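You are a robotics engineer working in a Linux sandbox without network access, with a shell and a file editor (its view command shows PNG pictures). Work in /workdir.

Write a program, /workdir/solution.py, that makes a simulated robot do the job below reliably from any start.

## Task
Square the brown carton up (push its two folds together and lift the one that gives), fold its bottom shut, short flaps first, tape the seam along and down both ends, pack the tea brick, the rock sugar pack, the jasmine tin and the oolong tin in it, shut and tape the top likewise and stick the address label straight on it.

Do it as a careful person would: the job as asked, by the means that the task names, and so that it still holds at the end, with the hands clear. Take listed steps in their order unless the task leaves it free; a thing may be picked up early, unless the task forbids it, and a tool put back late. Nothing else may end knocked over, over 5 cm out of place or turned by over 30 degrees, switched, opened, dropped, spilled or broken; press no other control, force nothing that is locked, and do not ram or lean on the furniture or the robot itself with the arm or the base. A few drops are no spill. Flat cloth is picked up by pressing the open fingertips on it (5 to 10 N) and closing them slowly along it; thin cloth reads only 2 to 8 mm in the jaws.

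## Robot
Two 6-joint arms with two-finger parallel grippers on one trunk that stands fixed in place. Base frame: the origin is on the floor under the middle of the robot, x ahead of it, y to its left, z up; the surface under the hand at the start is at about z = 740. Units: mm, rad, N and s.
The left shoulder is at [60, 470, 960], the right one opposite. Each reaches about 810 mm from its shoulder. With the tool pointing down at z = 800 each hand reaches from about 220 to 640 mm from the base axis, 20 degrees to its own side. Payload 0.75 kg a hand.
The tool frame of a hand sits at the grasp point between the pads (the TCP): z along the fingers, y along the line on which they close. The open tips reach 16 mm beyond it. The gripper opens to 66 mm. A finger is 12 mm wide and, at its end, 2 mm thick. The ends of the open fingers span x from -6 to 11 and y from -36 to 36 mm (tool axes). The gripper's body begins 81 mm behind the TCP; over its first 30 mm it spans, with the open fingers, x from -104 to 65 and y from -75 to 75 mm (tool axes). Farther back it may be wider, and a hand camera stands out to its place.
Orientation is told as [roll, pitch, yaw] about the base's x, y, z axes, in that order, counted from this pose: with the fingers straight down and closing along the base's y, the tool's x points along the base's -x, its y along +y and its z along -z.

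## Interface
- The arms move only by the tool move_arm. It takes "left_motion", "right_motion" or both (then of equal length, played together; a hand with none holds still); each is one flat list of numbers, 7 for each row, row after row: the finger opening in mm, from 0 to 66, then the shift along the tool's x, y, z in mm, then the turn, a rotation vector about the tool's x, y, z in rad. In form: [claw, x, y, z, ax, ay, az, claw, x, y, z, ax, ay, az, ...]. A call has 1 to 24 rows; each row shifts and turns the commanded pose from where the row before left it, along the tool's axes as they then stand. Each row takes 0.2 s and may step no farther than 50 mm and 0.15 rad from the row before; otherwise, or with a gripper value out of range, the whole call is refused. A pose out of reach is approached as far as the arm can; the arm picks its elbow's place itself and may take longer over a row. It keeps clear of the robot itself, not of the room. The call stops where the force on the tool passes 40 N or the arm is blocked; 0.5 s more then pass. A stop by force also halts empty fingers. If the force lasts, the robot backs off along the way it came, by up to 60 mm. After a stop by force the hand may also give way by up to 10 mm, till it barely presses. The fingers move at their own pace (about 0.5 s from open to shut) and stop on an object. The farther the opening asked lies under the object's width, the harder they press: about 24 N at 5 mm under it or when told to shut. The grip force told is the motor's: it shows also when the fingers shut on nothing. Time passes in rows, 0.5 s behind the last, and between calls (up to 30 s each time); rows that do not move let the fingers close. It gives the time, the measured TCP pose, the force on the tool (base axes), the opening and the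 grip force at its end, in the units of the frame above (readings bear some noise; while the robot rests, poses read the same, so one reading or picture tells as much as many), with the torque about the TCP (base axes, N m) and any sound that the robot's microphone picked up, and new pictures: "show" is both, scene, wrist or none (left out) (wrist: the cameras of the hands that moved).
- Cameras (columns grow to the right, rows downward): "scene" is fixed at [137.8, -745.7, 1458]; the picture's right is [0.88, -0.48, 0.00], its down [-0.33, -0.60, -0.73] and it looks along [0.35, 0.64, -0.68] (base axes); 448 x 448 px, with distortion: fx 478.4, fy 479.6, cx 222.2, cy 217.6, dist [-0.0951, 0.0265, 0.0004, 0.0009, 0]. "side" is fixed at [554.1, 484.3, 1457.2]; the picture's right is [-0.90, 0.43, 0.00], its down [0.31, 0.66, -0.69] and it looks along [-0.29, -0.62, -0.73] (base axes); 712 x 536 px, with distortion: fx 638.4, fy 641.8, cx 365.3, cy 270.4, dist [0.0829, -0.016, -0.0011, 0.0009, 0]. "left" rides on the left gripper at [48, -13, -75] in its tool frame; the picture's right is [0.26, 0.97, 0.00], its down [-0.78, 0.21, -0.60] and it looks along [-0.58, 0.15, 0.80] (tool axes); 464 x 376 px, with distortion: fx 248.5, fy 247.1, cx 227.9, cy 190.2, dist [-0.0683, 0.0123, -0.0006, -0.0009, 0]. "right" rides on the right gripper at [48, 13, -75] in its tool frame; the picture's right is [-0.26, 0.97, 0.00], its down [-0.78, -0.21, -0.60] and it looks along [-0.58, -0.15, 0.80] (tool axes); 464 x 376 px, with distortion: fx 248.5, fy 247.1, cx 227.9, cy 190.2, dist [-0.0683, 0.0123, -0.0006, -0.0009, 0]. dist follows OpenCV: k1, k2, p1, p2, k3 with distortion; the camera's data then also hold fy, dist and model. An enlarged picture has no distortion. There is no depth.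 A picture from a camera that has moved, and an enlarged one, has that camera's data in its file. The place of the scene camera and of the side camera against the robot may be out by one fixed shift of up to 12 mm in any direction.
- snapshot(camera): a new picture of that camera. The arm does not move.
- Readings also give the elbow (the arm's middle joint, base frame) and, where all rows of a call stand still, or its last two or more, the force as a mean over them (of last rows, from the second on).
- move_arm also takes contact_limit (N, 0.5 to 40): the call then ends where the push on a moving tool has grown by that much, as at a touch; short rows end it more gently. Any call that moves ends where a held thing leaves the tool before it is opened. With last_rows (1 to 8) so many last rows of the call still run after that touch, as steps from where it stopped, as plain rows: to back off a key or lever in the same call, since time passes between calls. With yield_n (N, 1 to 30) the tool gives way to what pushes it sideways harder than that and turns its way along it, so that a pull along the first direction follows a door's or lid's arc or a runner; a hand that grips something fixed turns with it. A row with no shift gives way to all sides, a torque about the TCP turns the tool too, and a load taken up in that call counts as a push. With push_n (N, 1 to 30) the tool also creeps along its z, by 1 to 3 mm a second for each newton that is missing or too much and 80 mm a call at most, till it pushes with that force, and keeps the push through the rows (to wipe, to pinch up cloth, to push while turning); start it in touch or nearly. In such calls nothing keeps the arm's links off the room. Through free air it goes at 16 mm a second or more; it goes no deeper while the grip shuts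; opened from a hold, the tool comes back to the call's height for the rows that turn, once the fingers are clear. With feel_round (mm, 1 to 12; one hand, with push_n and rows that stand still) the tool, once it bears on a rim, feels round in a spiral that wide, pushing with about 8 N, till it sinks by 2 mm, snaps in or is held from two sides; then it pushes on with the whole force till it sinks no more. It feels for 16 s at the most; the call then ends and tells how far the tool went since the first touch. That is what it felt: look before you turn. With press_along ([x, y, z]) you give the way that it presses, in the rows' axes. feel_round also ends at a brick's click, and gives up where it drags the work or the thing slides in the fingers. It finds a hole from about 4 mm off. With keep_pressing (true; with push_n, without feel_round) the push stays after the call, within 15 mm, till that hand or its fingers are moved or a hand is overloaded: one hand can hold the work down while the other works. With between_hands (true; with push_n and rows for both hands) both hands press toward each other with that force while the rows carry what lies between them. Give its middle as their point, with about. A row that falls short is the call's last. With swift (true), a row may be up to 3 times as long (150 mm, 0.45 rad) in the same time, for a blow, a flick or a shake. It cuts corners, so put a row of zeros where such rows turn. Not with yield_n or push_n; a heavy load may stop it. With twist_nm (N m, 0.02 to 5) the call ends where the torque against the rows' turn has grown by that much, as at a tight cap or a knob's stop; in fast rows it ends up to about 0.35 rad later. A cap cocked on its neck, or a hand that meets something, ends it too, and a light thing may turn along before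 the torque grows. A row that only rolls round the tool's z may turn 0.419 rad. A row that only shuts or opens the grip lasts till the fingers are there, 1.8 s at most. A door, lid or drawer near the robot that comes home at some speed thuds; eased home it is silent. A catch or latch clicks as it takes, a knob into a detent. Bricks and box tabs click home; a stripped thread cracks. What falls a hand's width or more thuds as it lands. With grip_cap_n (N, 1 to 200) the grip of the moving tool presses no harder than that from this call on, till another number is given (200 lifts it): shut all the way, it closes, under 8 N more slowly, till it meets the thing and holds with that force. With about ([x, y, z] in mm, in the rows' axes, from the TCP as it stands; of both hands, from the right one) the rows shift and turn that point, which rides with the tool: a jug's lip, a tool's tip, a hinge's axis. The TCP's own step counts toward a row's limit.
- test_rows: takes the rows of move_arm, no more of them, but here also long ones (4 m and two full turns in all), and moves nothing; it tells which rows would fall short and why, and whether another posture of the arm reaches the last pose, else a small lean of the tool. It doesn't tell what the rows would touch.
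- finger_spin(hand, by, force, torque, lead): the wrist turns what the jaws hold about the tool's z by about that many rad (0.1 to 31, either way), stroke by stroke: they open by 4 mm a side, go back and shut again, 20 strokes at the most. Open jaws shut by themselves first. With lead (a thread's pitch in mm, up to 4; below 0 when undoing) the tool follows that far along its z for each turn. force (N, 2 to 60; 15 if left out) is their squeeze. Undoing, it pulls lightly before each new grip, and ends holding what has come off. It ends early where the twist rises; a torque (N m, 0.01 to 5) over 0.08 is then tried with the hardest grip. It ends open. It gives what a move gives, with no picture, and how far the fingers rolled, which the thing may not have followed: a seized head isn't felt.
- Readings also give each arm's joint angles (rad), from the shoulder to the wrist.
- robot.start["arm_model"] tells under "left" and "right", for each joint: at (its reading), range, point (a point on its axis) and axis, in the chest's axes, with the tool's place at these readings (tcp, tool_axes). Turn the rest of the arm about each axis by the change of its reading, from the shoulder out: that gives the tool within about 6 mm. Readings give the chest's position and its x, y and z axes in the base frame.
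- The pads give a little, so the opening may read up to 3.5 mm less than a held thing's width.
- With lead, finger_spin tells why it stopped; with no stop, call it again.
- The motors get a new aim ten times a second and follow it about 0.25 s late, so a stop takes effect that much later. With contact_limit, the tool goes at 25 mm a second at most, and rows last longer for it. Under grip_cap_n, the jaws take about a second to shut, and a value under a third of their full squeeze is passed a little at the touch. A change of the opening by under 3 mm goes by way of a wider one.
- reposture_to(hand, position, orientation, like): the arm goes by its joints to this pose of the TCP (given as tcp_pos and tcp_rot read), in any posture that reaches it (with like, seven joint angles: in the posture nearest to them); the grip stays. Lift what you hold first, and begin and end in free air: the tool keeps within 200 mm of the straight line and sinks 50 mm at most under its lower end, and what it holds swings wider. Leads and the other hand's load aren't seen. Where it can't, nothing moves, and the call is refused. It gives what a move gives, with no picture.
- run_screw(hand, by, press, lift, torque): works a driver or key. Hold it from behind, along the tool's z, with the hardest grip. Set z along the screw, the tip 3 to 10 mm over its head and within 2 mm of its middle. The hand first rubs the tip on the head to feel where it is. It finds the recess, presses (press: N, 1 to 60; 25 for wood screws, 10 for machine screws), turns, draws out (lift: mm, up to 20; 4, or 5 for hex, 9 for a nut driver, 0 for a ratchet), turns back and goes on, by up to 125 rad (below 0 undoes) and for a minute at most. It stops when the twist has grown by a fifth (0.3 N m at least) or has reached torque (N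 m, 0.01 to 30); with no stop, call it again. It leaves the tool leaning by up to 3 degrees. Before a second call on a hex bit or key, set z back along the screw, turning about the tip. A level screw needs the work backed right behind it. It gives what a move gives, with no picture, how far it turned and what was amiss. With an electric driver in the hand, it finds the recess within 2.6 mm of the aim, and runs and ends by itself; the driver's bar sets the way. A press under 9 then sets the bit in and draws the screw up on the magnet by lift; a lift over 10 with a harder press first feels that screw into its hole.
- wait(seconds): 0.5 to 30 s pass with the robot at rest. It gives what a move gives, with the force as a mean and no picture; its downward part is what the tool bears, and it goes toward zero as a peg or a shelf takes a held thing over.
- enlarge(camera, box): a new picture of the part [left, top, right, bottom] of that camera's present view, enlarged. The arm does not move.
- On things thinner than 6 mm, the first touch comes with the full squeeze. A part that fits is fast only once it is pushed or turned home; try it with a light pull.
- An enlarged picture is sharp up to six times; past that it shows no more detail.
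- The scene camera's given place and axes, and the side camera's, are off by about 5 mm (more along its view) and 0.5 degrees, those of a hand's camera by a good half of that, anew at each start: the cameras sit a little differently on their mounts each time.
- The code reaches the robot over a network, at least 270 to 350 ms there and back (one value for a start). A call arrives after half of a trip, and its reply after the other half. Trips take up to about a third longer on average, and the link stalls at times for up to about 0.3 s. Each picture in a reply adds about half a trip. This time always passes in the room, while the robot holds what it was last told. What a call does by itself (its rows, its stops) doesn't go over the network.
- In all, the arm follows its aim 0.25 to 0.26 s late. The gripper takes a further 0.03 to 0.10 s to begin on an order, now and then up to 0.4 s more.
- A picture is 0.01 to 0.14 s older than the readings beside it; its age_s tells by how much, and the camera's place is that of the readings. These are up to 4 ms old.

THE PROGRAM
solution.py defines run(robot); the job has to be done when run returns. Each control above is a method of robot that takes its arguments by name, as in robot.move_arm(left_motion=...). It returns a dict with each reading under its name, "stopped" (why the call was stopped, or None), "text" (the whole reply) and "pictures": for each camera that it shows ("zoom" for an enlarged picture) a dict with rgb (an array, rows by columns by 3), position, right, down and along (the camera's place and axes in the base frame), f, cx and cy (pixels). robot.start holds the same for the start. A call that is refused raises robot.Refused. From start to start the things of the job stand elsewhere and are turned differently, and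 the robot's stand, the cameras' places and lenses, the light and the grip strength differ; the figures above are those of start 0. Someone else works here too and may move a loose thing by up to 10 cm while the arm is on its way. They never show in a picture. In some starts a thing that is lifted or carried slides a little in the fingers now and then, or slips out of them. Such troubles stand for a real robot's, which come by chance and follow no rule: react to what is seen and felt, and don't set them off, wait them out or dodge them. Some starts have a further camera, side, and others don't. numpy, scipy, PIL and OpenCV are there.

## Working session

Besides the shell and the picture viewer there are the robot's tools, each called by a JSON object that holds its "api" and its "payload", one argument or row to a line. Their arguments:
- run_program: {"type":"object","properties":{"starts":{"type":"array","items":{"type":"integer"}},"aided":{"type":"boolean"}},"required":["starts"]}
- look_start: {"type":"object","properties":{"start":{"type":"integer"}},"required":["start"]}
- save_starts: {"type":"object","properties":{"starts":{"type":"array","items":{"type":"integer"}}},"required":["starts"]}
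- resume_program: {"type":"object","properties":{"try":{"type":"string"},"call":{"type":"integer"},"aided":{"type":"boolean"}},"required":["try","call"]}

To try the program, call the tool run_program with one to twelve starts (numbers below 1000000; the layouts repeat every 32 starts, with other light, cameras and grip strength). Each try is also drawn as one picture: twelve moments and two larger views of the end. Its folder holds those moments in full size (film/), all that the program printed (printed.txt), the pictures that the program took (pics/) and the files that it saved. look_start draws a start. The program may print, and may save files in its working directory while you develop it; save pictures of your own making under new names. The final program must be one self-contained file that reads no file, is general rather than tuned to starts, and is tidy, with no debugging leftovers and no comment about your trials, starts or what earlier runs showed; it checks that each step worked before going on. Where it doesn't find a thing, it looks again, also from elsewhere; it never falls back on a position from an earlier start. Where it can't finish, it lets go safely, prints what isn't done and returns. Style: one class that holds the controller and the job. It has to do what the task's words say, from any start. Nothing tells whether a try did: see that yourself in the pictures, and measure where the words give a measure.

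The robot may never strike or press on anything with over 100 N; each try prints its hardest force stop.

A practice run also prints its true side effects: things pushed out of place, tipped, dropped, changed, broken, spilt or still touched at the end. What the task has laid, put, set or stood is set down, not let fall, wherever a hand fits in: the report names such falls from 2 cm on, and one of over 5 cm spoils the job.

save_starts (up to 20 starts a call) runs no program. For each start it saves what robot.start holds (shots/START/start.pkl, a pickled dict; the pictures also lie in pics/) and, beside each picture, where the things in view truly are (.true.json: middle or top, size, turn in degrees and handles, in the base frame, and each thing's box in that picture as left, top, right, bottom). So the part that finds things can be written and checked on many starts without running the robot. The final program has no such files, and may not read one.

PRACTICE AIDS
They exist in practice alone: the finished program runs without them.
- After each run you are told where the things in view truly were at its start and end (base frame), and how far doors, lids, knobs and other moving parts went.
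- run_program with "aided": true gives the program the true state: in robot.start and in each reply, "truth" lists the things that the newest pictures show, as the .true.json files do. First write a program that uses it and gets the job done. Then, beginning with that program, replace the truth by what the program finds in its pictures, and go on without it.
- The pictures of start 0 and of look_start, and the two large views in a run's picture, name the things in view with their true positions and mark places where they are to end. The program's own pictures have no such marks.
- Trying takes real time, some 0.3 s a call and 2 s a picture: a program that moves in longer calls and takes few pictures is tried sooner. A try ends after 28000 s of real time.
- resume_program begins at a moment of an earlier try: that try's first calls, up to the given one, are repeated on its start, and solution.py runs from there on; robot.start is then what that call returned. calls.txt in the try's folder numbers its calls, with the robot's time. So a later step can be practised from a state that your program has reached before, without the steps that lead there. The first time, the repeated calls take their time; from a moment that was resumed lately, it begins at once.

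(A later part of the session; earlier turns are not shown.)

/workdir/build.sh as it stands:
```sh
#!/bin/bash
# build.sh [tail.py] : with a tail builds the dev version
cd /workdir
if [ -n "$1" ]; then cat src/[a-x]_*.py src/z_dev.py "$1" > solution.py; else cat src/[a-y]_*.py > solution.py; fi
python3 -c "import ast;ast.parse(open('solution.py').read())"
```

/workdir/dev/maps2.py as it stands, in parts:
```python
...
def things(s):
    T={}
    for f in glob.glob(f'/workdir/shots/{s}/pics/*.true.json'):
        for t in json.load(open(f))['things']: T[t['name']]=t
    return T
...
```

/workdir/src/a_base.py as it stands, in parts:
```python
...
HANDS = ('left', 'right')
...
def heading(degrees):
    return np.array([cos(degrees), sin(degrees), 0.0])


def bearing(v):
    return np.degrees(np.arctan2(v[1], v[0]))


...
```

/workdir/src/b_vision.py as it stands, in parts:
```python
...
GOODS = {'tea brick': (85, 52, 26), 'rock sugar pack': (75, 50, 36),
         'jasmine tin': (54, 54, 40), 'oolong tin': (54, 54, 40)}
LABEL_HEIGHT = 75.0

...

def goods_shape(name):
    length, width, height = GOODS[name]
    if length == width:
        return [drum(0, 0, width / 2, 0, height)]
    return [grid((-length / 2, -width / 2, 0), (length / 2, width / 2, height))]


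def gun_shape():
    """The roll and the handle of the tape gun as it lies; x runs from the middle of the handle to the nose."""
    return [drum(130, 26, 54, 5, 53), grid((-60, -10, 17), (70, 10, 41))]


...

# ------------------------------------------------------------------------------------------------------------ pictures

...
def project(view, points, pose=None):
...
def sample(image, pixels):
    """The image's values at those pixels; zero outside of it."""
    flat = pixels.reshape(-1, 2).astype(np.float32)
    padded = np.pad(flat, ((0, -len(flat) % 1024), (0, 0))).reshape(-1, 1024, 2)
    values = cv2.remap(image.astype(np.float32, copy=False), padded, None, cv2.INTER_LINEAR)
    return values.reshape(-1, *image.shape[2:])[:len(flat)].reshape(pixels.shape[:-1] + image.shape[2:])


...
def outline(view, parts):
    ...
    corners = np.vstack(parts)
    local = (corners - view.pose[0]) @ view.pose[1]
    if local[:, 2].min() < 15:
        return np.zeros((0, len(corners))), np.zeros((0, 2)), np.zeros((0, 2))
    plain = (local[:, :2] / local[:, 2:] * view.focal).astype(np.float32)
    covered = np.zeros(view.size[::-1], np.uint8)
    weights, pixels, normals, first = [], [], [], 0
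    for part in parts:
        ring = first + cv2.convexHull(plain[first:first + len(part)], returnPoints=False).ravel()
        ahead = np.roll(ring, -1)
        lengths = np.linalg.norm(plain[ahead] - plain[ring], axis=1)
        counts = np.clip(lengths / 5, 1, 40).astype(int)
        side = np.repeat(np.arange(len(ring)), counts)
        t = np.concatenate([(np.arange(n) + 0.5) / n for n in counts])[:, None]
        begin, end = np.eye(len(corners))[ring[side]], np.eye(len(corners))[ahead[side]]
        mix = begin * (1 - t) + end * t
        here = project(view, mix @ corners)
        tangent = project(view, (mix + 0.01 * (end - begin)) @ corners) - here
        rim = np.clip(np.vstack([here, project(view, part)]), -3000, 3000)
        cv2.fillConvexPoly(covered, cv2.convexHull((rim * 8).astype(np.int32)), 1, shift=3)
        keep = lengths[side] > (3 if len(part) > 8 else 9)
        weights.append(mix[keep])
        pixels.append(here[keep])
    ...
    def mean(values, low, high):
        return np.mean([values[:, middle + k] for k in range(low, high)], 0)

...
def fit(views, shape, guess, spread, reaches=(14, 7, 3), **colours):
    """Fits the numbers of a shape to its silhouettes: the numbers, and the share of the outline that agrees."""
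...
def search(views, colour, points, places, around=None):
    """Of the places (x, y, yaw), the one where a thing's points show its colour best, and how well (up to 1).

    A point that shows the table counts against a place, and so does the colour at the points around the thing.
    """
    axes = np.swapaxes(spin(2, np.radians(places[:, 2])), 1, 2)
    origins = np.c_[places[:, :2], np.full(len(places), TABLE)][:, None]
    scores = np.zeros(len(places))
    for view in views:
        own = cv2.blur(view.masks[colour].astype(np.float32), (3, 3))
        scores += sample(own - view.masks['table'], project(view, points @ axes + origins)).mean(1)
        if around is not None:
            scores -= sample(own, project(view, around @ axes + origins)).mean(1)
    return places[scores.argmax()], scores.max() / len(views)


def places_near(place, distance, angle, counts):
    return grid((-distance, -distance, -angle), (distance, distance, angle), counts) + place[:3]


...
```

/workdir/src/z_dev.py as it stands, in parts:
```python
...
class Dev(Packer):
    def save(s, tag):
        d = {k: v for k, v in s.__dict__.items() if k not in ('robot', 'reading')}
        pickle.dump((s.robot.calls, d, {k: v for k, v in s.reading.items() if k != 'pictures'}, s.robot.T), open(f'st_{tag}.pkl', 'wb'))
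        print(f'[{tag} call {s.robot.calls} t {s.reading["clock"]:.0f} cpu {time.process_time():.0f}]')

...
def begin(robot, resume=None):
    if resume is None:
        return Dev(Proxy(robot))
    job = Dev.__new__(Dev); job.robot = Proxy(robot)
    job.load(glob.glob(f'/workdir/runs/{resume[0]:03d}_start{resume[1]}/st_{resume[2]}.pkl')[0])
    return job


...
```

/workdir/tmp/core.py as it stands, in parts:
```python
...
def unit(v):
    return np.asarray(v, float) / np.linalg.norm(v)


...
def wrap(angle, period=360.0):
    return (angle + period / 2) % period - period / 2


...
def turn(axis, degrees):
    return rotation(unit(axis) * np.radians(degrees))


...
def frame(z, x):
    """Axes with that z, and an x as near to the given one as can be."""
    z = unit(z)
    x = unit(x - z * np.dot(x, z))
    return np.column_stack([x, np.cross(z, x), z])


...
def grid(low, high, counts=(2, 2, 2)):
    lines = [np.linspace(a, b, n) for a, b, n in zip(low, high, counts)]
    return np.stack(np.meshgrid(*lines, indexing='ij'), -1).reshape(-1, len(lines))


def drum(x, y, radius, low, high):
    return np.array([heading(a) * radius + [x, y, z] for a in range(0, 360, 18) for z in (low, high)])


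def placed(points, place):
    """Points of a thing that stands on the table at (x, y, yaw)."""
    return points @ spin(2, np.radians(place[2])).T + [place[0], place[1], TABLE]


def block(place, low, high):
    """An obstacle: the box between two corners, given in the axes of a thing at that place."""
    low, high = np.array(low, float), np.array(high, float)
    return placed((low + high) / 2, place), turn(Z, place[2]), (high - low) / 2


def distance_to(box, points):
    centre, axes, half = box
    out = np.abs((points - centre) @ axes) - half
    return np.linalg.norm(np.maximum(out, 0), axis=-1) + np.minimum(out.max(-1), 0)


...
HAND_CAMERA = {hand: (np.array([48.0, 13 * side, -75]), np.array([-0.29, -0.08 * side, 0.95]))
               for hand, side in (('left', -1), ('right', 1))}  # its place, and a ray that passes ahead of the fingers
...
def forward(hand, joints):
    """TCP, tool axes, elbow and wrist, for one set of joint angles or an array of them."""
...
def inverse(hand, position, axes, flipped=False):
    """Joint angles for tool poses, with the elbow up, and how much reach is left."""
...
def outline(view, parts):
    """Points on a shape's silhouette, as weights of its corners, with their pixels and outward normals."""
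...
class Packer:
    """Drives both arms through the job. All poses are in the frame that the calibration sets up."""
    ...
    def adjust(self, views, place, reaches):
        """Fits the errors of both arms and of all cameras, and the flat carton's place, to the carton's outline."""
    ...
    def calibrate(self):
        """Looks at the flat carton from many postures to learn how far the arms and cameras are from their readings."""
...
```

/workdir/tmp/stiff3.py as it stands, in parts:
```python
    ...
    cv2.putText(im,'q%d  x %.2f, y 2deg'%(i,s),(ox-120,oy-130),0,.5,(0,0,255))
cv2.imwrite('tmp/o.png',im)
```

```bash
cd /workdir; cat > tmp/t2.py <<'E'
import sys; sys.path.insert(0,'tmp')
from core import *
np.set_printoptions(precision=2,suppress=True,linewidth=200)
for h,c in(('left',(330,230,1150)),('right',(230,-470,1130))):
    c=np.array(c,float); al=unit(np.array([400,-170,820])-c)
    for roll in(-60,-30,0,30,60):
        A=frame(al,-Z)@turn(Z,roll)@frame(HAND_CAMERA[h][1],X).T; p=c-A@HAND_CAMERA[h][0]; q,m=inverse(h,p,A); print(h,roll,q,round(m),p,forward(h,q)[3])
E
python3 tmp/t2.py
```

```text
left -60 [ 0.44  0.06  1.6   0.85  1.36 -0.17] 143 [ 365.87  164.17 1100.22] [ 399.64  310.86 1231.52]
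left -30 [ 0.52  0.04  1.51  0.67  1.36 -0.51] 126 [ 360.89  156.15 1108.89] [ 382.78  283.25 1261.4 ]
left 0 [ 0.62 -0.01  1.52  0.49  1.28 -0.86] 129 [ 350.73  150.19 1113.95] [ 348.06  262.67 1279.  ]
left 30 [ 0.72 -0.11  1.63  0.33  1.12 -1.22] 149 [ 338.11  147.9  1114.06] [ 304.77  254.61 1279.58]
left 60 [ 0.8  -0.22  1.8   0.22  0.9  -1.62] 185 [ 326.43  149.89 1109.17] [ 264.52  261.24 1263.  ]
right -60 [-0.02 -0.89  2.29  0.43  1.25 -2.06] 304 [ 252.47 -395.19 1085.32] [ 160.64 -472.5  1244.96]
right -30 [-0.06 -0.73  2.18  0.45  1.39 -1.61] 273 [ 264.27 -397.04 1090.  ] [ 201.18 -479.06 1260.84]
right 0 [-0.17 -0.59  2.1   0.54  1.53 -1.25] 255 [ 275.38 -403.43 1089.9 ] [ 239.24 -501.21 1260.28]
right 30 [-0.3  -0.48  2.08  0.65  1.63 -0.9 ] 251 [ 282.83 -412.67 1085.05] [ 264.61 -533.   1243.43]
right 60 [-0.43 -0.41  2.13  0.76  1.7  -0.56] 262 [ 284.62 -422.27 1076.74] [ 270.5  -565.93 1214.79]
```

```bash
cd /workdir; sed -i "s/^PARKED = .*/PARKED = {'left': np.array([0.72, -0.11, 1.63, 0.33, 1.12, -1.22]),\n          'right': np.array([-0.17, -0.59, 2.1, 0.54, 1.53, -1.25])}/" src/a_base.py
cat > tmp/run.py <<'E'
def true_flat(T):
    w=T['brown carton left wall']; y=bearing(np.array(w['pivot'])-w['centre']); return np.r_[(np.array(w['centre'])+heading(y)*110)[:2],y]
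@guarded
def run(robot):
    j=begin(robot)
    j.robot.snapshot(camera='scene')
    try: j.calibrate()
    finally: j.save('cal')
    print(j.places['flat']-true_flat(j.robot.T))
    for h in HANDS: print(np.degrees(j.arms[h].offset),j.arms[h].shift,j.cameras[h].mount[:3],np.degrees(j.cameras[h].mount[3:]))
    print(j.adjust(j.survey_views,j.places['flat'],(4,))[1]*100)
E
./build.sh tmp/run.py
```

```text
(no output)
```

{"api": "run_program", "payload": {
  "starts": [7,22,26],
  "aided": true
}}

```text
start 7: the program ran to its end; ended at 111 s after 32 calls; force stops 0; side effects: none; picture: runs/059_start7/film.png
truly, at the start (base frame, mm): brown carton middle [420.0, -190.0, 742.0], turned -90.0 degrees; tea brick middle [449.0, 41.0, 753.0], turned 155.0 degrees; brown carton inside top [375.0, -190.0, 823.0], turned -90.0 degrees; rock sugar pack middle [527.0, 179.0, 758.0], turned -177.0 degrees; jasmine tin middle [410.0, 151.0, 760.0], turned 84.0 degrees; oolong tin middle [618.0, -65.0, 760.0], turned -180.0 degrees; address label middle [583.0, 60.0, 815.0], turned -90.0 degrees; brown carton front bottom flap middle [329.0, -190.0, 742.0], turned to 0.0 degrees (shut 90.0, open 0.0); brown carton left bottom flap middle [333.0, -160.0, 748.0], turned to 0.0 degrees (shut 90.0, open 0.0); brown carton back bottom flap middle [329.0, -350.0, 751.0], turned to 0.0 degrees (shut 90.0, open 0.0); brown carton left wall middle [420.0, -160.0, 748.0], turned to 2.0 degrees (shut 90.0, open 0.0); brown carton back wall middle [420.0, -350.0, 751.0], turned to 178.0 degrees (shut 90.0, open 0.0); brown carton right bottom flap middle [333.0, -380.0, 745.0], turned to -0.0 degrees (shut 90.0, open 0.0); brown carton right wall middle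 [420.0, -380.0, 745.0], turned to 2.0 degrees (shut 90.0, open 0.0); brown carton left top flap middle [507.0, -160.0, 748.0], turned to 0.0 degrees (shut 90.0, open 0.0); brown carton front top flap middle [511.0, -190.0, 742.0], turned to 0.0 degrees (shut 90.0, open 0.0)
truly, at the end (base frame, mm): tea brick middle [449.0, 41.0, 753.0], turned 155.0 degrees; brown carton inside top [375.0, -190.0, 823.0], turned -90.0 degrees; rock sugar pack middle [527.0, 179.0, 758.0], turned -177.0 degrees; jasmine tin middle [410.0, 151.0, 760.0], turned 84.0 degrees; oolong tin middle [618.0, -65.0, 760.0], turned -180.0 degrees; address label middle [583.0, 60.0, 815.0], turned -90.0 degrees; brown carton back bottom flap middle [329.0, -350.0, 751.0], turned to 0.0 degrees (shut 90.0, open 0.0); brown carton right bottom flap middle [333.0, -380.0, 745.0], turned to -0.0 degrees (shut 90.0, open 0.0); brown carton back wall middle [420.0, -350.0, 751.0], turned to 178.0 degrees (shut 90.0, open 0.0); brown carton right wall middle [420.0, -380.0, 745.0], turned to 2.0 degrees (shut 90.0, open 0.0); brown carton front bottom flap middle [329.0, -190.0, 742.0], turned to 0.0 degrees (shut 90.0, open 0.0); brown carton back top flap middle [511.0, -350.0, 751.0], turned to 0.0 degrees (shut 90.0, open 0.0); brown carton right top flap middle [507.0, -380.0, 745.0], turned to -0.0 degrees (shut 90.0, open 0.0); red tape gun middle [449.0, -591.0, 769.0], turned 10.0 degrees; brown carton left bottom flap middle [333.0, -160.0, 748.0], turned to 0.0 degrees (shut 90.0, open 0.0); brown carton left wall middle [420.0, -160.0, 748.0], turned to 2.0 degrees (shut 90.0, open 0.0)
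truly, parts that move: brown carton front bottom flap turns from 90 (shut) to 0 (open) degrees: 0 at the start, 0 to 0 on the way, 0 at the end; brown carton left bottom flap turns from 90 (shut) to 0 (open) degrees: 0 at the start, 0 to 0 on the way, 0 at the end; brown carton back bottom flap turns from 90 (shut) to 0 (open) degrees: 0 at the start, 0 to 0 on the way, 0 at the end; brown carton left wall turns from 90 (shut) to 0 (open) degrees: 2 at the start, 2 to 2 on the way, 2 at the end; brown carton back wall turns from 90 (shut) to 0 (open) degrees: 178 at the start, 178 to 178 on the way, 178 at the end; brown carton right bottom flap turns from 90 (shut) to 0 (open) degrees: -0 at the start, -0 to -0 on the way, -0 at the end; brown carton right wall turns from 90 (shut) to 0 (open) degrees: 2 at the start, 2 to 2 on the way, 2 at the end; brown carton left top flap turns from 90 (shut) to 0 (open) degrees: 0 at the start, 0 to 0 on the way, 0 at the end
[cal call 32 t 111 cpu 12]
[ 4.6 -1.3 -0. ]
[-0.6 -0.4 -0.2  2.2 -2.  -1.9] [-2.6 -0.3 -6.8] [1.2 0.8 3.4] [-0.2  0.1  0. ]
[ 0.  -0.2 -0.  -0.8 -1.1  0.2] [ 0.7  1.5 -2.3] [ 3.   2.1 -0.7] [ 0.  -0.1 -0. ]
[100.   95.8  96.6  96.6  97.8 100.  100.   95.7 100.   93.5  95.1  99.2 100.   97.7 100.  100.   91.3 100.  100.   99.2  99.4  99.2]

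start 22: the program ran to its end; ended at 96 s after 30 calls; force stops 0; side effects: none; picture: runs/059_start22/film.png
truly, at the start (base frame, mm): tea brick middle [380.0, 277.0, 753.0], turned -147.0 degrees; brown carton inside top [322.0, -234.0, 823.0], turned -9.0 degrees; rock sugar pack middle [387.0, 172.0, 758.0], turned 82.0 degrees; jasmine tin middle [384.0, 66.0, 760.0], turned 44.0 degrees; oolong tin middle [537.0, 33.0, 760.0], turned -167.0 degrees; address label middle [514.0, 261.0, 815.0], turned -89.0 degrees; brown carton left wall middle [299.0, -185.0, 748.0], turned to 2.0 degrees (shut 90.0, open 0.0); brown carton left top flap middle [313.0, -99.0, 748.0], turned to 0.0 degrees (shut 90.0, open 0.0); brown carton front top flap middle [344.0, -100.0, 742.0], turned to 0.0 degrees (shut 90.0, open 0.0); brown carton left bottom flap middle [285.0, -272.0, 748.0], turned to 0.0 degrees (shut 90.0, open 0.0); brown carton front bottom flap middle [315.0, -280.0, 742.0], turned to 0.0 degrees (shut 90.0, open 0.0); label feeder middle [547.0, 262.0, 777.0], turned -89.0 degrees; brown carton back wall middle [487.0, -216.0, 751.0], turned to 178.0 degrees (shut 90.0, open 0.0); brown carton back top flap middle [502.0, -126.0, 751.0], turned to 0.0 degrees (shut 90.0, open 0.0); brown carton back bottom flap middle [472.0, -306.0, 751.0], turned to 0.0 degrees (shut 90.0, open 0.0); brown carton right wall middle [517.0, -221.0, 745.0], turned to 2.0 degrees (shut 90.0, open 0.0)
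truly, at the end (base frame, mm): brown carton middle [329.0, -190.0, 742.0], turned -9.0 degrees; tea brick middle [380.0, 277.0, 753.0], turned -147.0 degrees; brown carton inside top [322.0, -234.0, 823.0], turned -9.0 degrees; rock sugar pack middle [387.0, 172.0, 758.0], turned 82.0 degrees; jasmine tin middle [384.0, 66.0, 760.0], turned 44.0 degrees; oolong tin middle [537.0, 33.0, 760.0], turned -167.0 degrees; address label middle [514.0, 261.0, 815.0], turned -89.0 degrees; brown carton left bottom flap middle [285.0, -272.0, 748.0], turned to 0.0 degrees (shut 90.0, open 0.0); brown carton front bottom flap middle [315.0, -280.0, 742.0], turned to 0.0 degrees (shut 90.0, open 0.0); brown carton back bottom flap middle [472.0, -306.0, 751.0], turned to 0.0 degrees (shut 90.0, open 0.0); brown carton left wall middle [299.0, -185.0, 748.0], turned to 2.0 degrees (shut 90.0, open 0.0); red tape gun middle [481.0, -494.0, 769.0], turned -6.0 degrees; label feeder middle [547.0, 262.0, 777.0], turned -89.0 degrees; brown carton right bottom flap middle [503.0, -307.0, 745.0], turned to -0.0 degrees (shut 90.0, open 0.0); brown carton left top flap middle [313.0, -99.0, 748.0], turned to 0.0 degrees (shut 90.0, open 0.0); brown carton back wall middle [487.0, -216.0, 751.0], turned to 178.0 degrees (shut 90.0, open 0.0)
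truly, parts that move: brown carton left wall turns from 90 (shut) to 0 (open) degrees: 2 at the start, 2 to 2 on the way, 2 at the end; brown carton left top flap turns from 90 (shut) to 0 (open) degrees: 0 at the start, 0 to 0 on the way, 0 at the end; brown carton front top flap turns from 90 (shut) to 0 (open) degrees: 0 at the start, 0 to 0 on the way, 0 at the end; brown carton left bottom flap turns from 90 (shut) to 0 (open) degrees: 0 at the start, 0 to 0 on the way, 0 at the end; brown carton front bottom flap turns from 90 (shut) to 0 (open) degrees: 0 at the start, 0 to 0 on the way, 0 at the end; brown carton back wall turns from 90 (shut) to 0 (open) degrees: 178 at the start, 178 to 178 on the way, 178 at the end; brown carton back top flap turns from 90 (shut) to 0 (open) degrees: 0 at the start, 0 to 0 on the way, 0 at the end; brown carton back bottom flap turns from 90 (shut) to 0 (open) degrees: 0 at the start, 0 to 0 on the way, 0 at the end
[cal call 30 t 96 cpu 12]
[ 2.1 -6.5 -0.1]
[ 0.6  0.3 -0.2 -2.1  0.1  2.3] [-0.5 -9.  -2.6] [-1.4 -0.6  0.1] [-0.1 -0.  -0. ]
[ 0.3 -0.3  0.4 -1.8  0.6 -0. ] [ 2.9 -4.1 -2.2] [-2.1 -5.5  0.5] [ 0.1 -0.   0. ]
[100.  100.   97.1 100.  100.   97.1 100.   98.2  96.1  98.6  96.5 100.   95.4  95.8 100.  100.  100.  100.   99.3 100.  100.  100. ]

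start 26: the program ran to its end; ended at 97 s after 30 calls; force stops 0; side effects: none; picture: runs/059_start26/film.png
truly, at the start (base frame, mm): brown carton middle [478.0, -203.0, 742.0], turned -76.0 degrees; tea brick middle [399.0, -20.0, 753.0], turned 44.0 degrees; brown carton inside top [434.0, -214.0, 823.0], turned -76.0 degrees; rock sugar pack middle [400.0, 83.0, 758.0], turned 89.0 degrees; jasmine tin middle [294.0, 65.0, 760.0], turned -40.0 degrees; oolong tin middle [301.0, 167.0, 760.0], turned 73.0 degrees; address label middle [523.0, 42.0, 815.0], turned -56.0 degrees; brown carton left bottom flap middle [386.0, -194.0, 748.0], turned to 0.0 degrees (shut 90.0, open 0.0); brown carton front bottom flap middle [389.0, -224.0, 742.0], turned to 0.0 degrees (shut 90.0, open 0.0); brown carton left wall middle [471.0, -174.0, 748.0], turned to 2.0 degrees (shut 90.0, open 0.0); brown carton back bottom flap middle [426.0, -380.0, 751.0], turned to 0.0 degrees (shut 90.0, open 0.0); brown carton back wall middle [515.0, -359.0, 751.0], turned to 178.0 degrees (shut 90.0, open 0.0); label feeder middle [550.0, 60.0, 777.0], turned -56.0 degrees; brown carton right bottom flap middle [437.0, -408.0, 745.0], turned to -0.0 degrees (shut 90.0, open 0.0); brown carton left top flap middle [556.0, -153.0, 748.0], turned to 0.0 degrees (shut 90.0, open 0.0); brown carton front top flap middle [567.0, -182.0, 742.0], turned to 0.0 degrees (shut 90.0, open 0.0)
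truly, at the end (base frame, mm): brown carton middle [478.0, -203.0, 742.0], turned -76.0 degrees; tea brick middle [399.0, -20.0, 753.0], turned 44.0 degrees; brown carton inside top [434.0, -214.0, 823.0], turned -76.0 degrees; rock sugar pack middle [400.0, 83.0, 758.0], turned 89.0 degrees; jasmine tin middle [294.0, 65.0, 760.0], turned -40.0 degrees; oolong tin middle [301.0, 167.0, 760.0], turned 73.0 degrees; address label middle [523.0, 42.0, 815.0], turned -56.0 degrees; brown carton back bottom flap middle [426.0, -380.0, 751.0], turned to 0.0 degrees (shut 90.0, open 0.0); brown carton right bottom flap middle [437.0, -408.0, 745.0], turned to -0.0 degrees (shut 90.0, open 0.0); label feeder middle [550.0, 60.0, 777.0], turned -56.0 degrees; brown carton front bottom flap middle [389.0, -224.0, 742.0], turned to 0.0 degrees (shut 90.0, open 0.0); brown carton left bottom flap middle [386.0, -194.0, 748.0], turned to 0.0 degrees (shut 90.0, open 0.0); brown carton back wall middle [515.0, -359.0, 751.0], turned to 178.0 degrees (shut 90.0, open 0.0); brown carton right wall middle [522.0, -388.0, 745.0], turned to 2.0 degrees (shut 90.0, open 0.0); red tape gun middle [448.0, -615.0, 769.0], turned 4.0 degrees
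truly, parts that move: brown carton left bottom flap turns from 90 (shut) to 0 (open) degrees: 0 at the start, 0 to 0 on the way, 0 at the end; brown carton front bottom flap turns from 90 (shut) to 0 (open) degrees: 0 at the start, 0 to 0 on the way, 0 at the end; brown carton left wall turns from 90 (shut) to 0 (open) degrees: 2 at the start, 2 to 2 on the way, 2 at the end; brown carton back bottom flap turns from 90 (shut) to 0 (open) degrees: 0 at the start, 0 to 0 on the way, 0 at the end; brown carton back wall turns from 90 (shut) to 0 (open) degrees: 178 at the start, 178 to 178 on the way, 178 at the end; brown carton right bottom flap turns from 90 (shut) to 0 (open) degrees: -0 at the start, -0 to -0 on the way, -0 at the end; brown carton left top flap turns from 90 (shut) to 0 (open) degrees: 0 at the start, 0 to 0 on the way, 0 at the end; brown carton front top flap turns from 90 (shut) to 0 (open) degrees: 0 at the start, 0 to 0 on the way, 0 at the end
[cal call 30 t 96 cpu 8]
[-3.3 -0.   0.5]
[ 0.1 -0.2  0.3 -1.6  0.9 -1.3] [-4.6 -3.7 -6.2] [3.3 1.2 0.4] [-0.2 -0.4 -0. ]
[-0.7  0.6 -0.2  3.2  3.4 -0.4] [ 5.3 -4.4  4.4] [-0.3  2.2  6.8] [ 0.4  0.  -0. ]
[ 96.7  90.7  96.  100.   97.1 100.  100.   99.4  97.8  99.1  99.3 100.  100.  100.   97.7  78.5  58.   99.1  97.3  99.2  98.8 100. ]
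```

```bash
cd /workdir; cat > tmp/off.py <<'E'
import sys,time,pickle,json,glob,os; sys.path.insert(0,'tmp')
os.system('cat src/[a-x]_*.py > tmp/core.py')
from core import *
np.set_printoptions(precision=1,suppress=True,linewidth=200)
def load(n,s,tag):
    c,d,r,T=pickle.load(open(f'runs/{n:03d}_start{s}/st_{tag}.pkl','rb')); j=Packer.__new__(Packer); j.__dict__.update(d); j.reading=r; j.T=T; return j
def draw(v,shapes=(),z=1.0,gain=1.3):
    im=cv2.resize((v.rgb*gain).clip(0,255).astype(np.uint8),None,fx=z,fy=z,interpolation=cv2.INTER_CUBIC)
    for parts in shapes:
        for p in outline(v,parts)[1]: cv2.circle(im,tuple(((p+.5)*z*8-4).astype(int)),6,(0,255,0),-1,shift=3)
    return im
def sheet(ims,cols,out='tmp/o.png'):
    h,w=max(i.shape[0] for i in ims),max(i.shape[1] for i in ims); S=np.zeros((-(-len(ims)//cols)*h,cols*w,3),np.uint8)
    for k,i in enumerate(ims): S[k//cols*h:k//cols*h+i.shape[0],k%cols*w:k%cols*w+i.shape[1]]=i; cv2.putText(S,str(k),(k%cols*w+3,k//cols*h+14),0,.5,(255,255,0))
    cv2.imwrite(out,S[...,::-1])
E
cat > tmp/t3.py <<'E'
from off import *
j=load(59,7,'cal'); sheet([draw(v,z=320/v.size[0]) for v in j.survey_views],5)
E
python3 tmp/t3.py
```

```text
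(no output)
```

View /workdir/tmp/o.png

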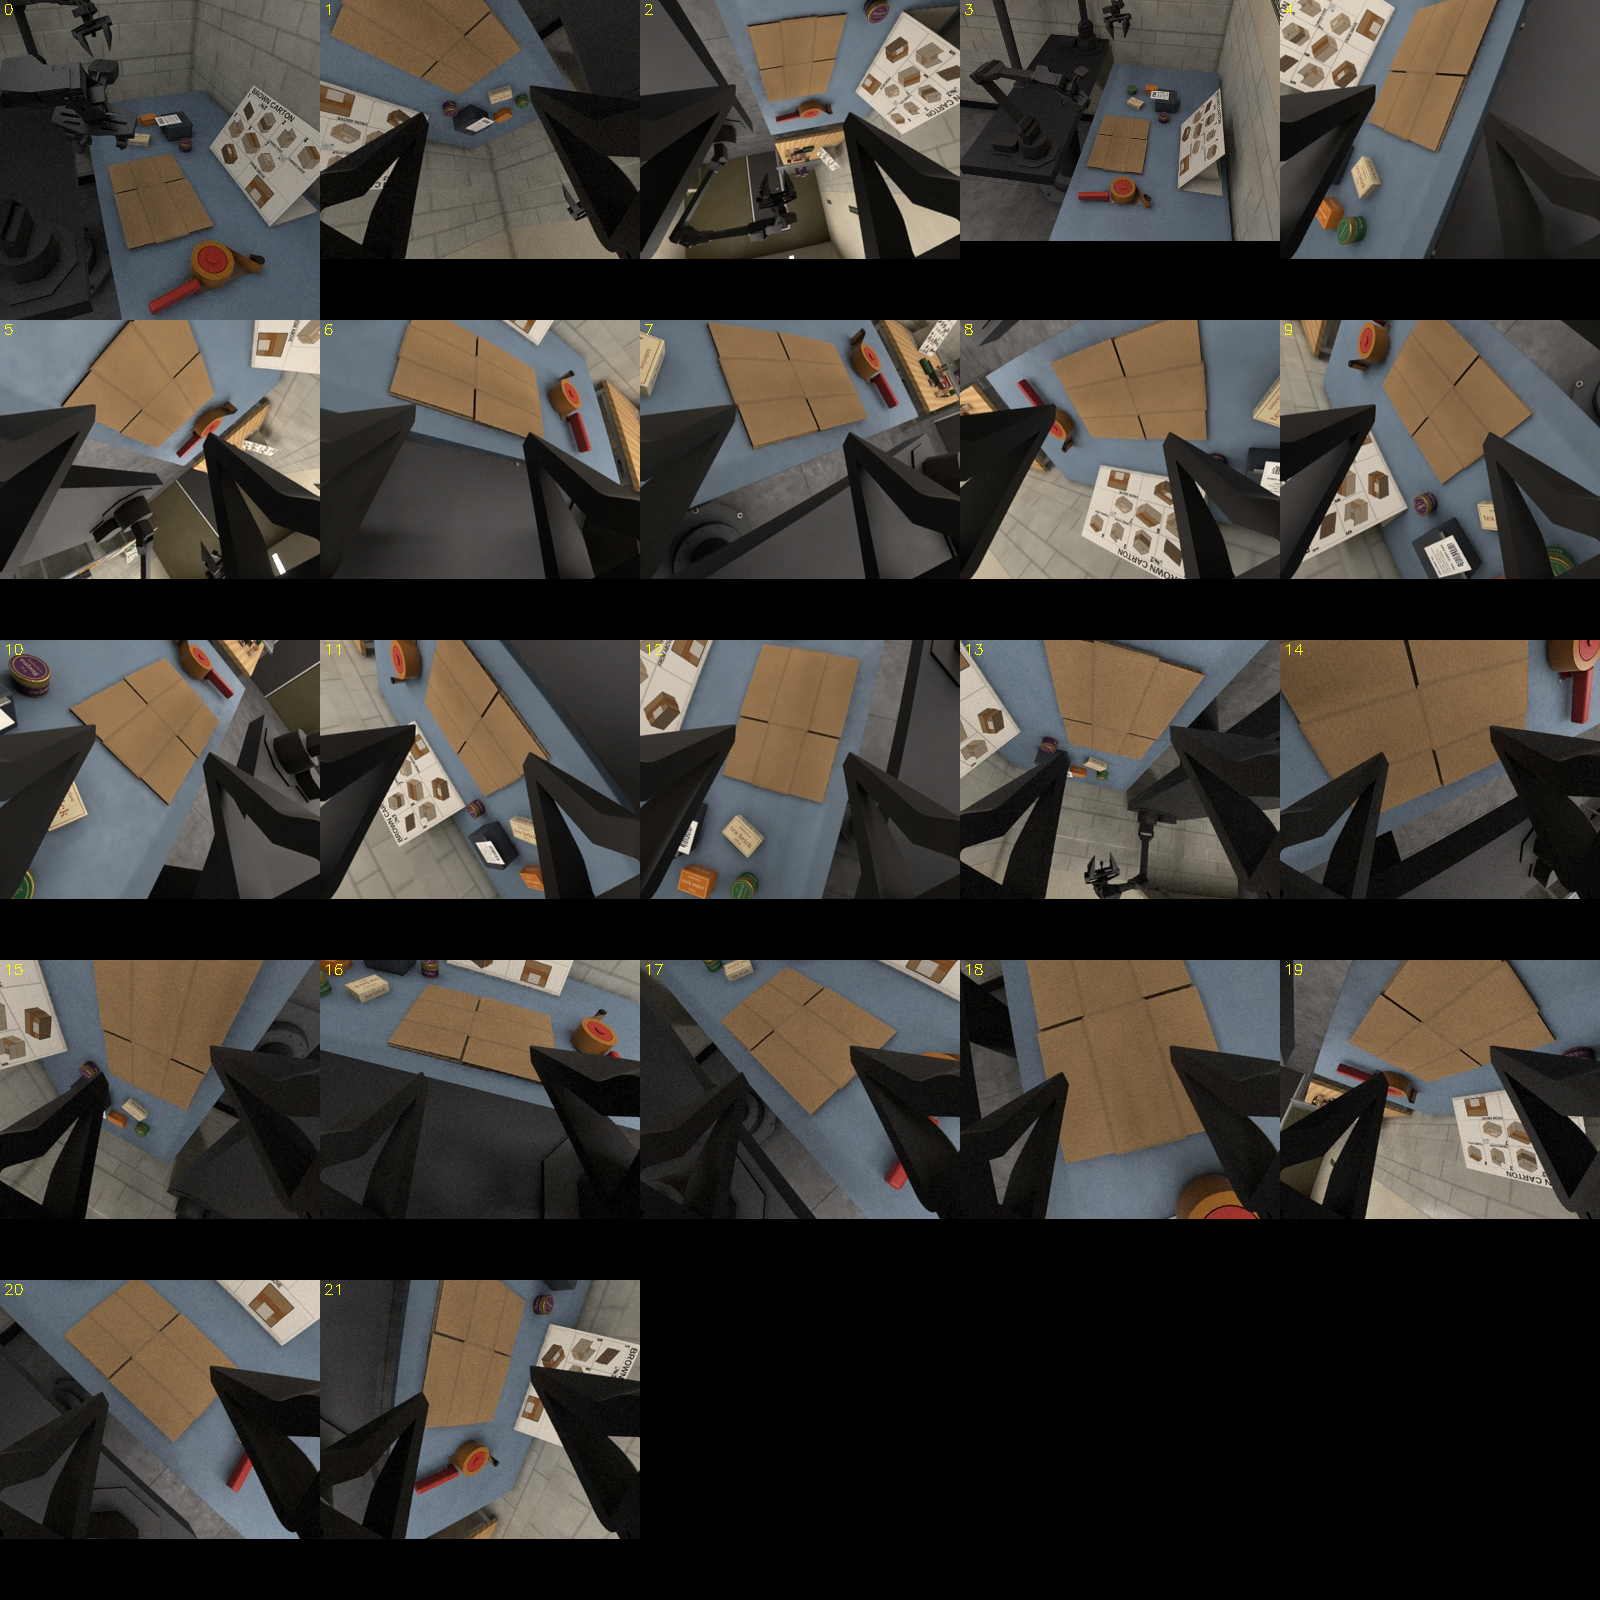

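```bash
cd /workdir; cat > tmp/t3.py <<'E'
from off import *
j=load(59,7,'cal'); V=j.survey_views
def tri(obs):
    return least_squares(lambda p:np.concatenate([project(V[k],p)-np.array(uv)*V[k].size[0]/320 for k,uv in obs]),[700,-200,800.]).x
print(tri([(0,(208,148)),(3,(225,130)),(21,(230,45))]),tri([(0,(274,225)),(3,(219,189)),(21,(194,148))]),tri([(0,(249,86)),(3,(260,90))]),tri([(3,(267,151)),(8,(123,226))]))
t=j.T['red tape gun']; print(t); h=t['handles'][0]; pl=np.array([h[0]+4.6,h[1]-1.3,t['yaw']])
ims=[]
for k in(0,3,6,7,9,16,21,14):
    v=V[k]; im=draw(v,[[placed(p,pl) for p in gun_shape()]],4); c=(project(v,placed(np.array([95,10,29.]),pl))*4).astype(int); r=300 if k==0 else 200
    im=np.pad(im,((r,r),(r,r),(0,0)))[c[1]:c[1]+2*r,c[0]:c[0]+2*r]; ims.append(cv2.resize(im,(400,400)))
sheet(ims,4)
E
python3 tmp/t3.py
```

```text
[739.2 -89.2 724.6] [ 730.2 -510.2  743.6] [876.2 -67.2 979.4] [ 879.9 -503.1 1020.6]
{'name': 'red tape gun', 'centre': [449.0, -591.0, 769.0], 'size': [307.0, 125.0, 58.0], 'yaw': 10.0, 'tilt': 0, 'foot_top_z': [740.0, 798.0], 'handles': [[360.0, -624.0, 769.0]]}
```

View /workdir/tmp/o.png

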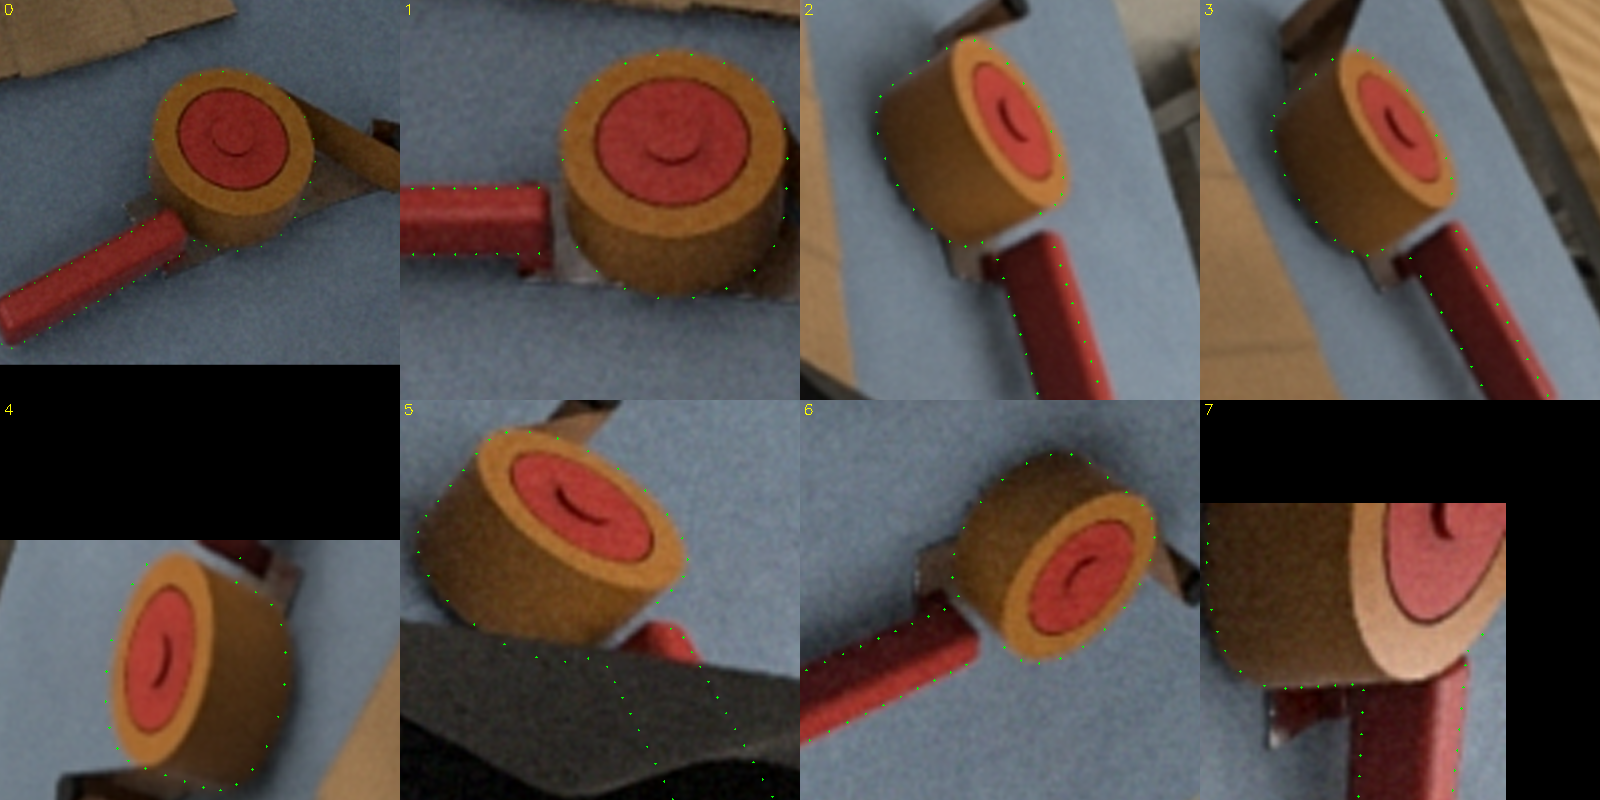

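```bash
cd /workdir; python3 - <<'E'
s=open('/workdir/src/b_vision.py').read()
a=s.index("def goods_shape(name):"); b=s.index("# ------------------------------------------------------------------------------------------------------------ pictures")
s=s[:a]+'''def ring(half_x, half_y, z):
    return np.array([p for p in grid((-1, -1, 0), (1, 1, 0), (5, 5, 1)) if abs(p).max() == 1]) * (half_x, half_y, 0) + Z * z


def goods_model(name):
    length, width, height = GOODS[name]
    low, high = (-length / 2, -width / 2, 0), (length / 2, width / 2, height)
    tin = length == width
    points = (drum(0, 0, 19, height * 0.6, height)[::3] if tin else
              grid((9 - length / 2, 9 - width / 2, height), (length / 2 - 9, width / 2 - 9, height), (4, 3, 1)))
    return SimpleNamespace(parts=[drum(0, 0, width / 2, 0, height) if tin else grid(low, high)], boxes=[(low, high)],
                           colour=name, points=points, around=None, yaws=[0] if tin else range(0, 180, 20),
                           inside='coloured', outside=('table', 'dark'))


def board_face(up, across):
    return [[u * sin(BOARD_LEAN), a, u * cos(BOARD_LEAN)] for u in up for a in across]


# What the things look like. The gun's x runs from the middle of its handle to its nose, the label's from its free
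# end to the feeder, and the instruction board's from the middle of its foot to its back.
MODELS = {
    'tape gun': SimpleNamespace(
        parts=[drum(130, 26, 54, 5, 53), grid((-60, -10, 15), (70, 10, 43))],
        boxes=[((-60, -11, 0), (76, 11, 44)), ((76, -30, 0), (186, 81, 58)), ((186, -46, 0), (248, 25, 56))],
        colour='red', points=np.vstack([grid((-50, 0, 38), (60, 0, 38), (8, 1, 1)), drum(130, 26, 25, 53, 53)[::5]]),
        around=None, yaws=range(0, 360, 15), inside='coloured', outside=('table',)),
    'board': SimpleNamespace(
        parts=[np.array(board_face((0, 297), (-210, 210)))],
        boxes=[((k * 35 - 3, -215, 0), (170, 215, k * 66 + 66)) for k in range(4)],
        colour='white', points=np.array(board_face((14, 100, 190), (-195, -100, 0, 100, 195))),
        around=np.array(board_face([12], (-232, 232)) + [[-20, y, 0] for y in (-180, -60, 60, 180)]),
        yaws=range(-45, 50, 9), inside='white', outside=('table',)),
    'label': SimpleNamespace(
        parts=[grid((-50, -35, LABEL_HEIGHT), (50, 35, LABEL_HEIGHT + 0.2))],
        boxes=[((-28, -60, 0), (93, 60, 76)), ((-50, -35, 68), (0, 35, 76))],
        colour='white', points=ring(43, 28, LABEL_HEIGHT), around=ring(63, 48, LABEL_HEIGHT), yaws=range(-90, 90, 15),
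        inside='white', outside=('table', 'dark')),
    **{name: goods_model(name) for name in GOODS}}


'''+s[b:]
s=s.replace("LABEL_HEIGHT = 75.0","LABEL_HEIGHT, BOARD_LEAN = 75.0, 28.0")
s=s.replace("ring = first +","hull = first +").replace("np.roll(ring, -1)","np.roll(hull, -1)").replace("plain[ring]","plain[hull]").replace("len(ring)","len(hull)").replace("[ring[side]]","[hull[side]]")
s=s.replace("""    scores = np.zeros(len(places))
    for view in views:
        own = cv2.blur(view.masks[colour].astype(np.float32), (3, 3))
        scores += sample(own - view.masks['table'], project(view, points @ axes + origins)).mean(1)
        if around is not None:
            scores -= sample(own, project(view, around @ axes + origins)).mean(1)
    return places[scores.argmax()], scores.max() / len(views)
""","""    points, around = ((p @ axes + origins).astype(np.float32) if p is not None else None for p in (points, around))
    scores, seen = np.zeros(len(places)), np.full(len(places), 0.5)
    for view in views:
        own = cv2.blur(view.masks[colour].astype(np.float32), (3, 3))
        middles = project(view, points.mean(1))
        here = ((middles > 0) & (middles < view.size)).all(1)
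        if here.any():
            seen += here
            scores[here] += sample(own - view.masks['table'], project(view, points[here])).mean(1)
            if around is not None:
                scores[here] -= sample(own, project(view, around[here])).mean(1)
    best = (scores / np.sqrt(seen)).argmax()
    return places[best], scores[best] / seen[best]
""")
s+='''

def find(views, name, places):
    """Seeks a thing at those places and fits its outline there: its place, or None if it does not show."""
    model = MODELS[name]
    place = search(views, model.colour, model.points, places, model.around)[0]
    finer = places_near(place, 12, 12, (7, 7, 7 if len(model.yaws) > 1 else 1))
    place, score = search(views, model.colour, model.points, finer, model.around)
    place, agreeing = fit(views, lambda v: [placed(part, v) for part in model.parts], place, (8, 8, 8), (8, 4, 2.5),
                          inside=model.inside, outside=model.outside)
    print(name, round(score, 2), round(agreeing, 2), end=' ')
    return place if score > 0.1 else None
'''
open('/workdir/src/b_vision.py','w').write(s)
s=open('/workdir/src/c_control.py').read()
s+='''
    # ------------------------------------------------------------------------------------------------- the things

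    def note(self, name, place):
        self.places[name] = np.array(place, float)
        self.obstacles[name] = [block(place, *corners) for corners in MODELS[name].boxes]

    def spots(self, name, low, high, pitch=16):
        """Places between two corners of the table where a thing may stand, clear of the other things."""
        points = grid((*low, TABLE + 10), (*high, TABLE + 10), (*((np.array(high) - low) // pitch + 1).astype(int), 1))
        for box in (box for other, own in self.obstacles.items() if other not in (name, 'unseen') for box in own):
            points = points[distance_to(box, points) > 8]
        return np.vstack([np.c_[points[:, :2], np.full(len(points), yaw)] for yaw in MODELS[name].yaws])
'''
open('/workdir/src/c_control.py','w').write(s)
E
cat > tmp/t4.py <<'E'
from off import *
def truth(T,name):
    if name=='tape gun': t=T['red tape gun']; return np.r_[t['handles'][0][:2],t['yaw']]
    if name=='label': t=T['address label']; return np.r_[t['centre'][:2],t['yaw']+90]
    if name=='board': return np.zeros(3)
    t=T[name]; return np.r_[t['centre'][:2],t['yaw']]
for s in(7,22,26):
    j=load(59,s,'cal'); V=j.survey_views; j.obstacles={'carton':[block(j.places['flat'],(-190,-130,0),(190,130,14))]}
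    for name in MODELS:
        t=time.time(); lo,hi={'tape gun':((200,-750),(600,-300)),'board':((500,-600),(850,100))}.get(name,((200,-300),(720,420)))
        p=find(V,name,j.spots(name,lo,hi,24 if name in('board','tape gun') else 16))
        if p is not None: j.note(name,p); e=p-truth(j.T,name); e[2]=wrap(e[2],180); print(e,round(time.time()-t,1))
        else: print()
E
OMP_NUM_THREADS=1 python3 tmp/t4.py
```

```text
tape gun 0.73 0.47 [5.2 0.1 0.5] 0.5
board 0.67 0.28 [ 725.2 -302.4    0.3] 0.4
label 0.59 0.52 [ 3.2 -3.4 -0.4] 0.9
tea brick 0.82 0.63 [ 4.1 -2.3 -0.4] 0.4
rock sugar pack 0.8 0.7 [ 4.4 -4.   0.7] 0.5
jasmine tin 0.36 0.58 [ 5.5 -3.1 70.5] 0.3
oolong tin 0.37 0.57 [ 3.4 -1.5  2.3] 0.3
tape gun 0.69 0.57 [-0.1 -4.4  0. ] 0.5
board 0.66 0.38 [ 659.3 -170.9   -5.1] 0.4
label 0.54 0.65 [  2.  -10.2   0.4] 0.6
tea brick 0.64 0.36 [ 2.7 -9.6  0.5] 0.3
rock sugar pack 0.54 0.37 [ 4.  -7.5 -0.7] 0.4
jasmine tin 0.48 0.62 [  1.9  -7.4 -71. ] 0.3
oolong tin 0.44 0.73 [ 1.1 -7.7 26.6] 0.2
tape gun 0.72 0.48 [-2.1  0.1  1.3] 0.4
board 0.66 0.19 [ 665.1 -433.7    9. ] 0.4
label 0.71 0.65 [-5.8 -2.1 -0.9] 0.8
tea brick 0.64 0.46 [-4.6 -0.1  0.1] 0.5
rock sugar pack 0.58 0.44 [-4.3 -2.  -0.9] 0.5
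jasmine tin 0.43 0.42 [-3.  -1.5 40.7] 0.3
oolong tin 0.14 0.23 [ -8.7 -17.   69.7] 0.3
```

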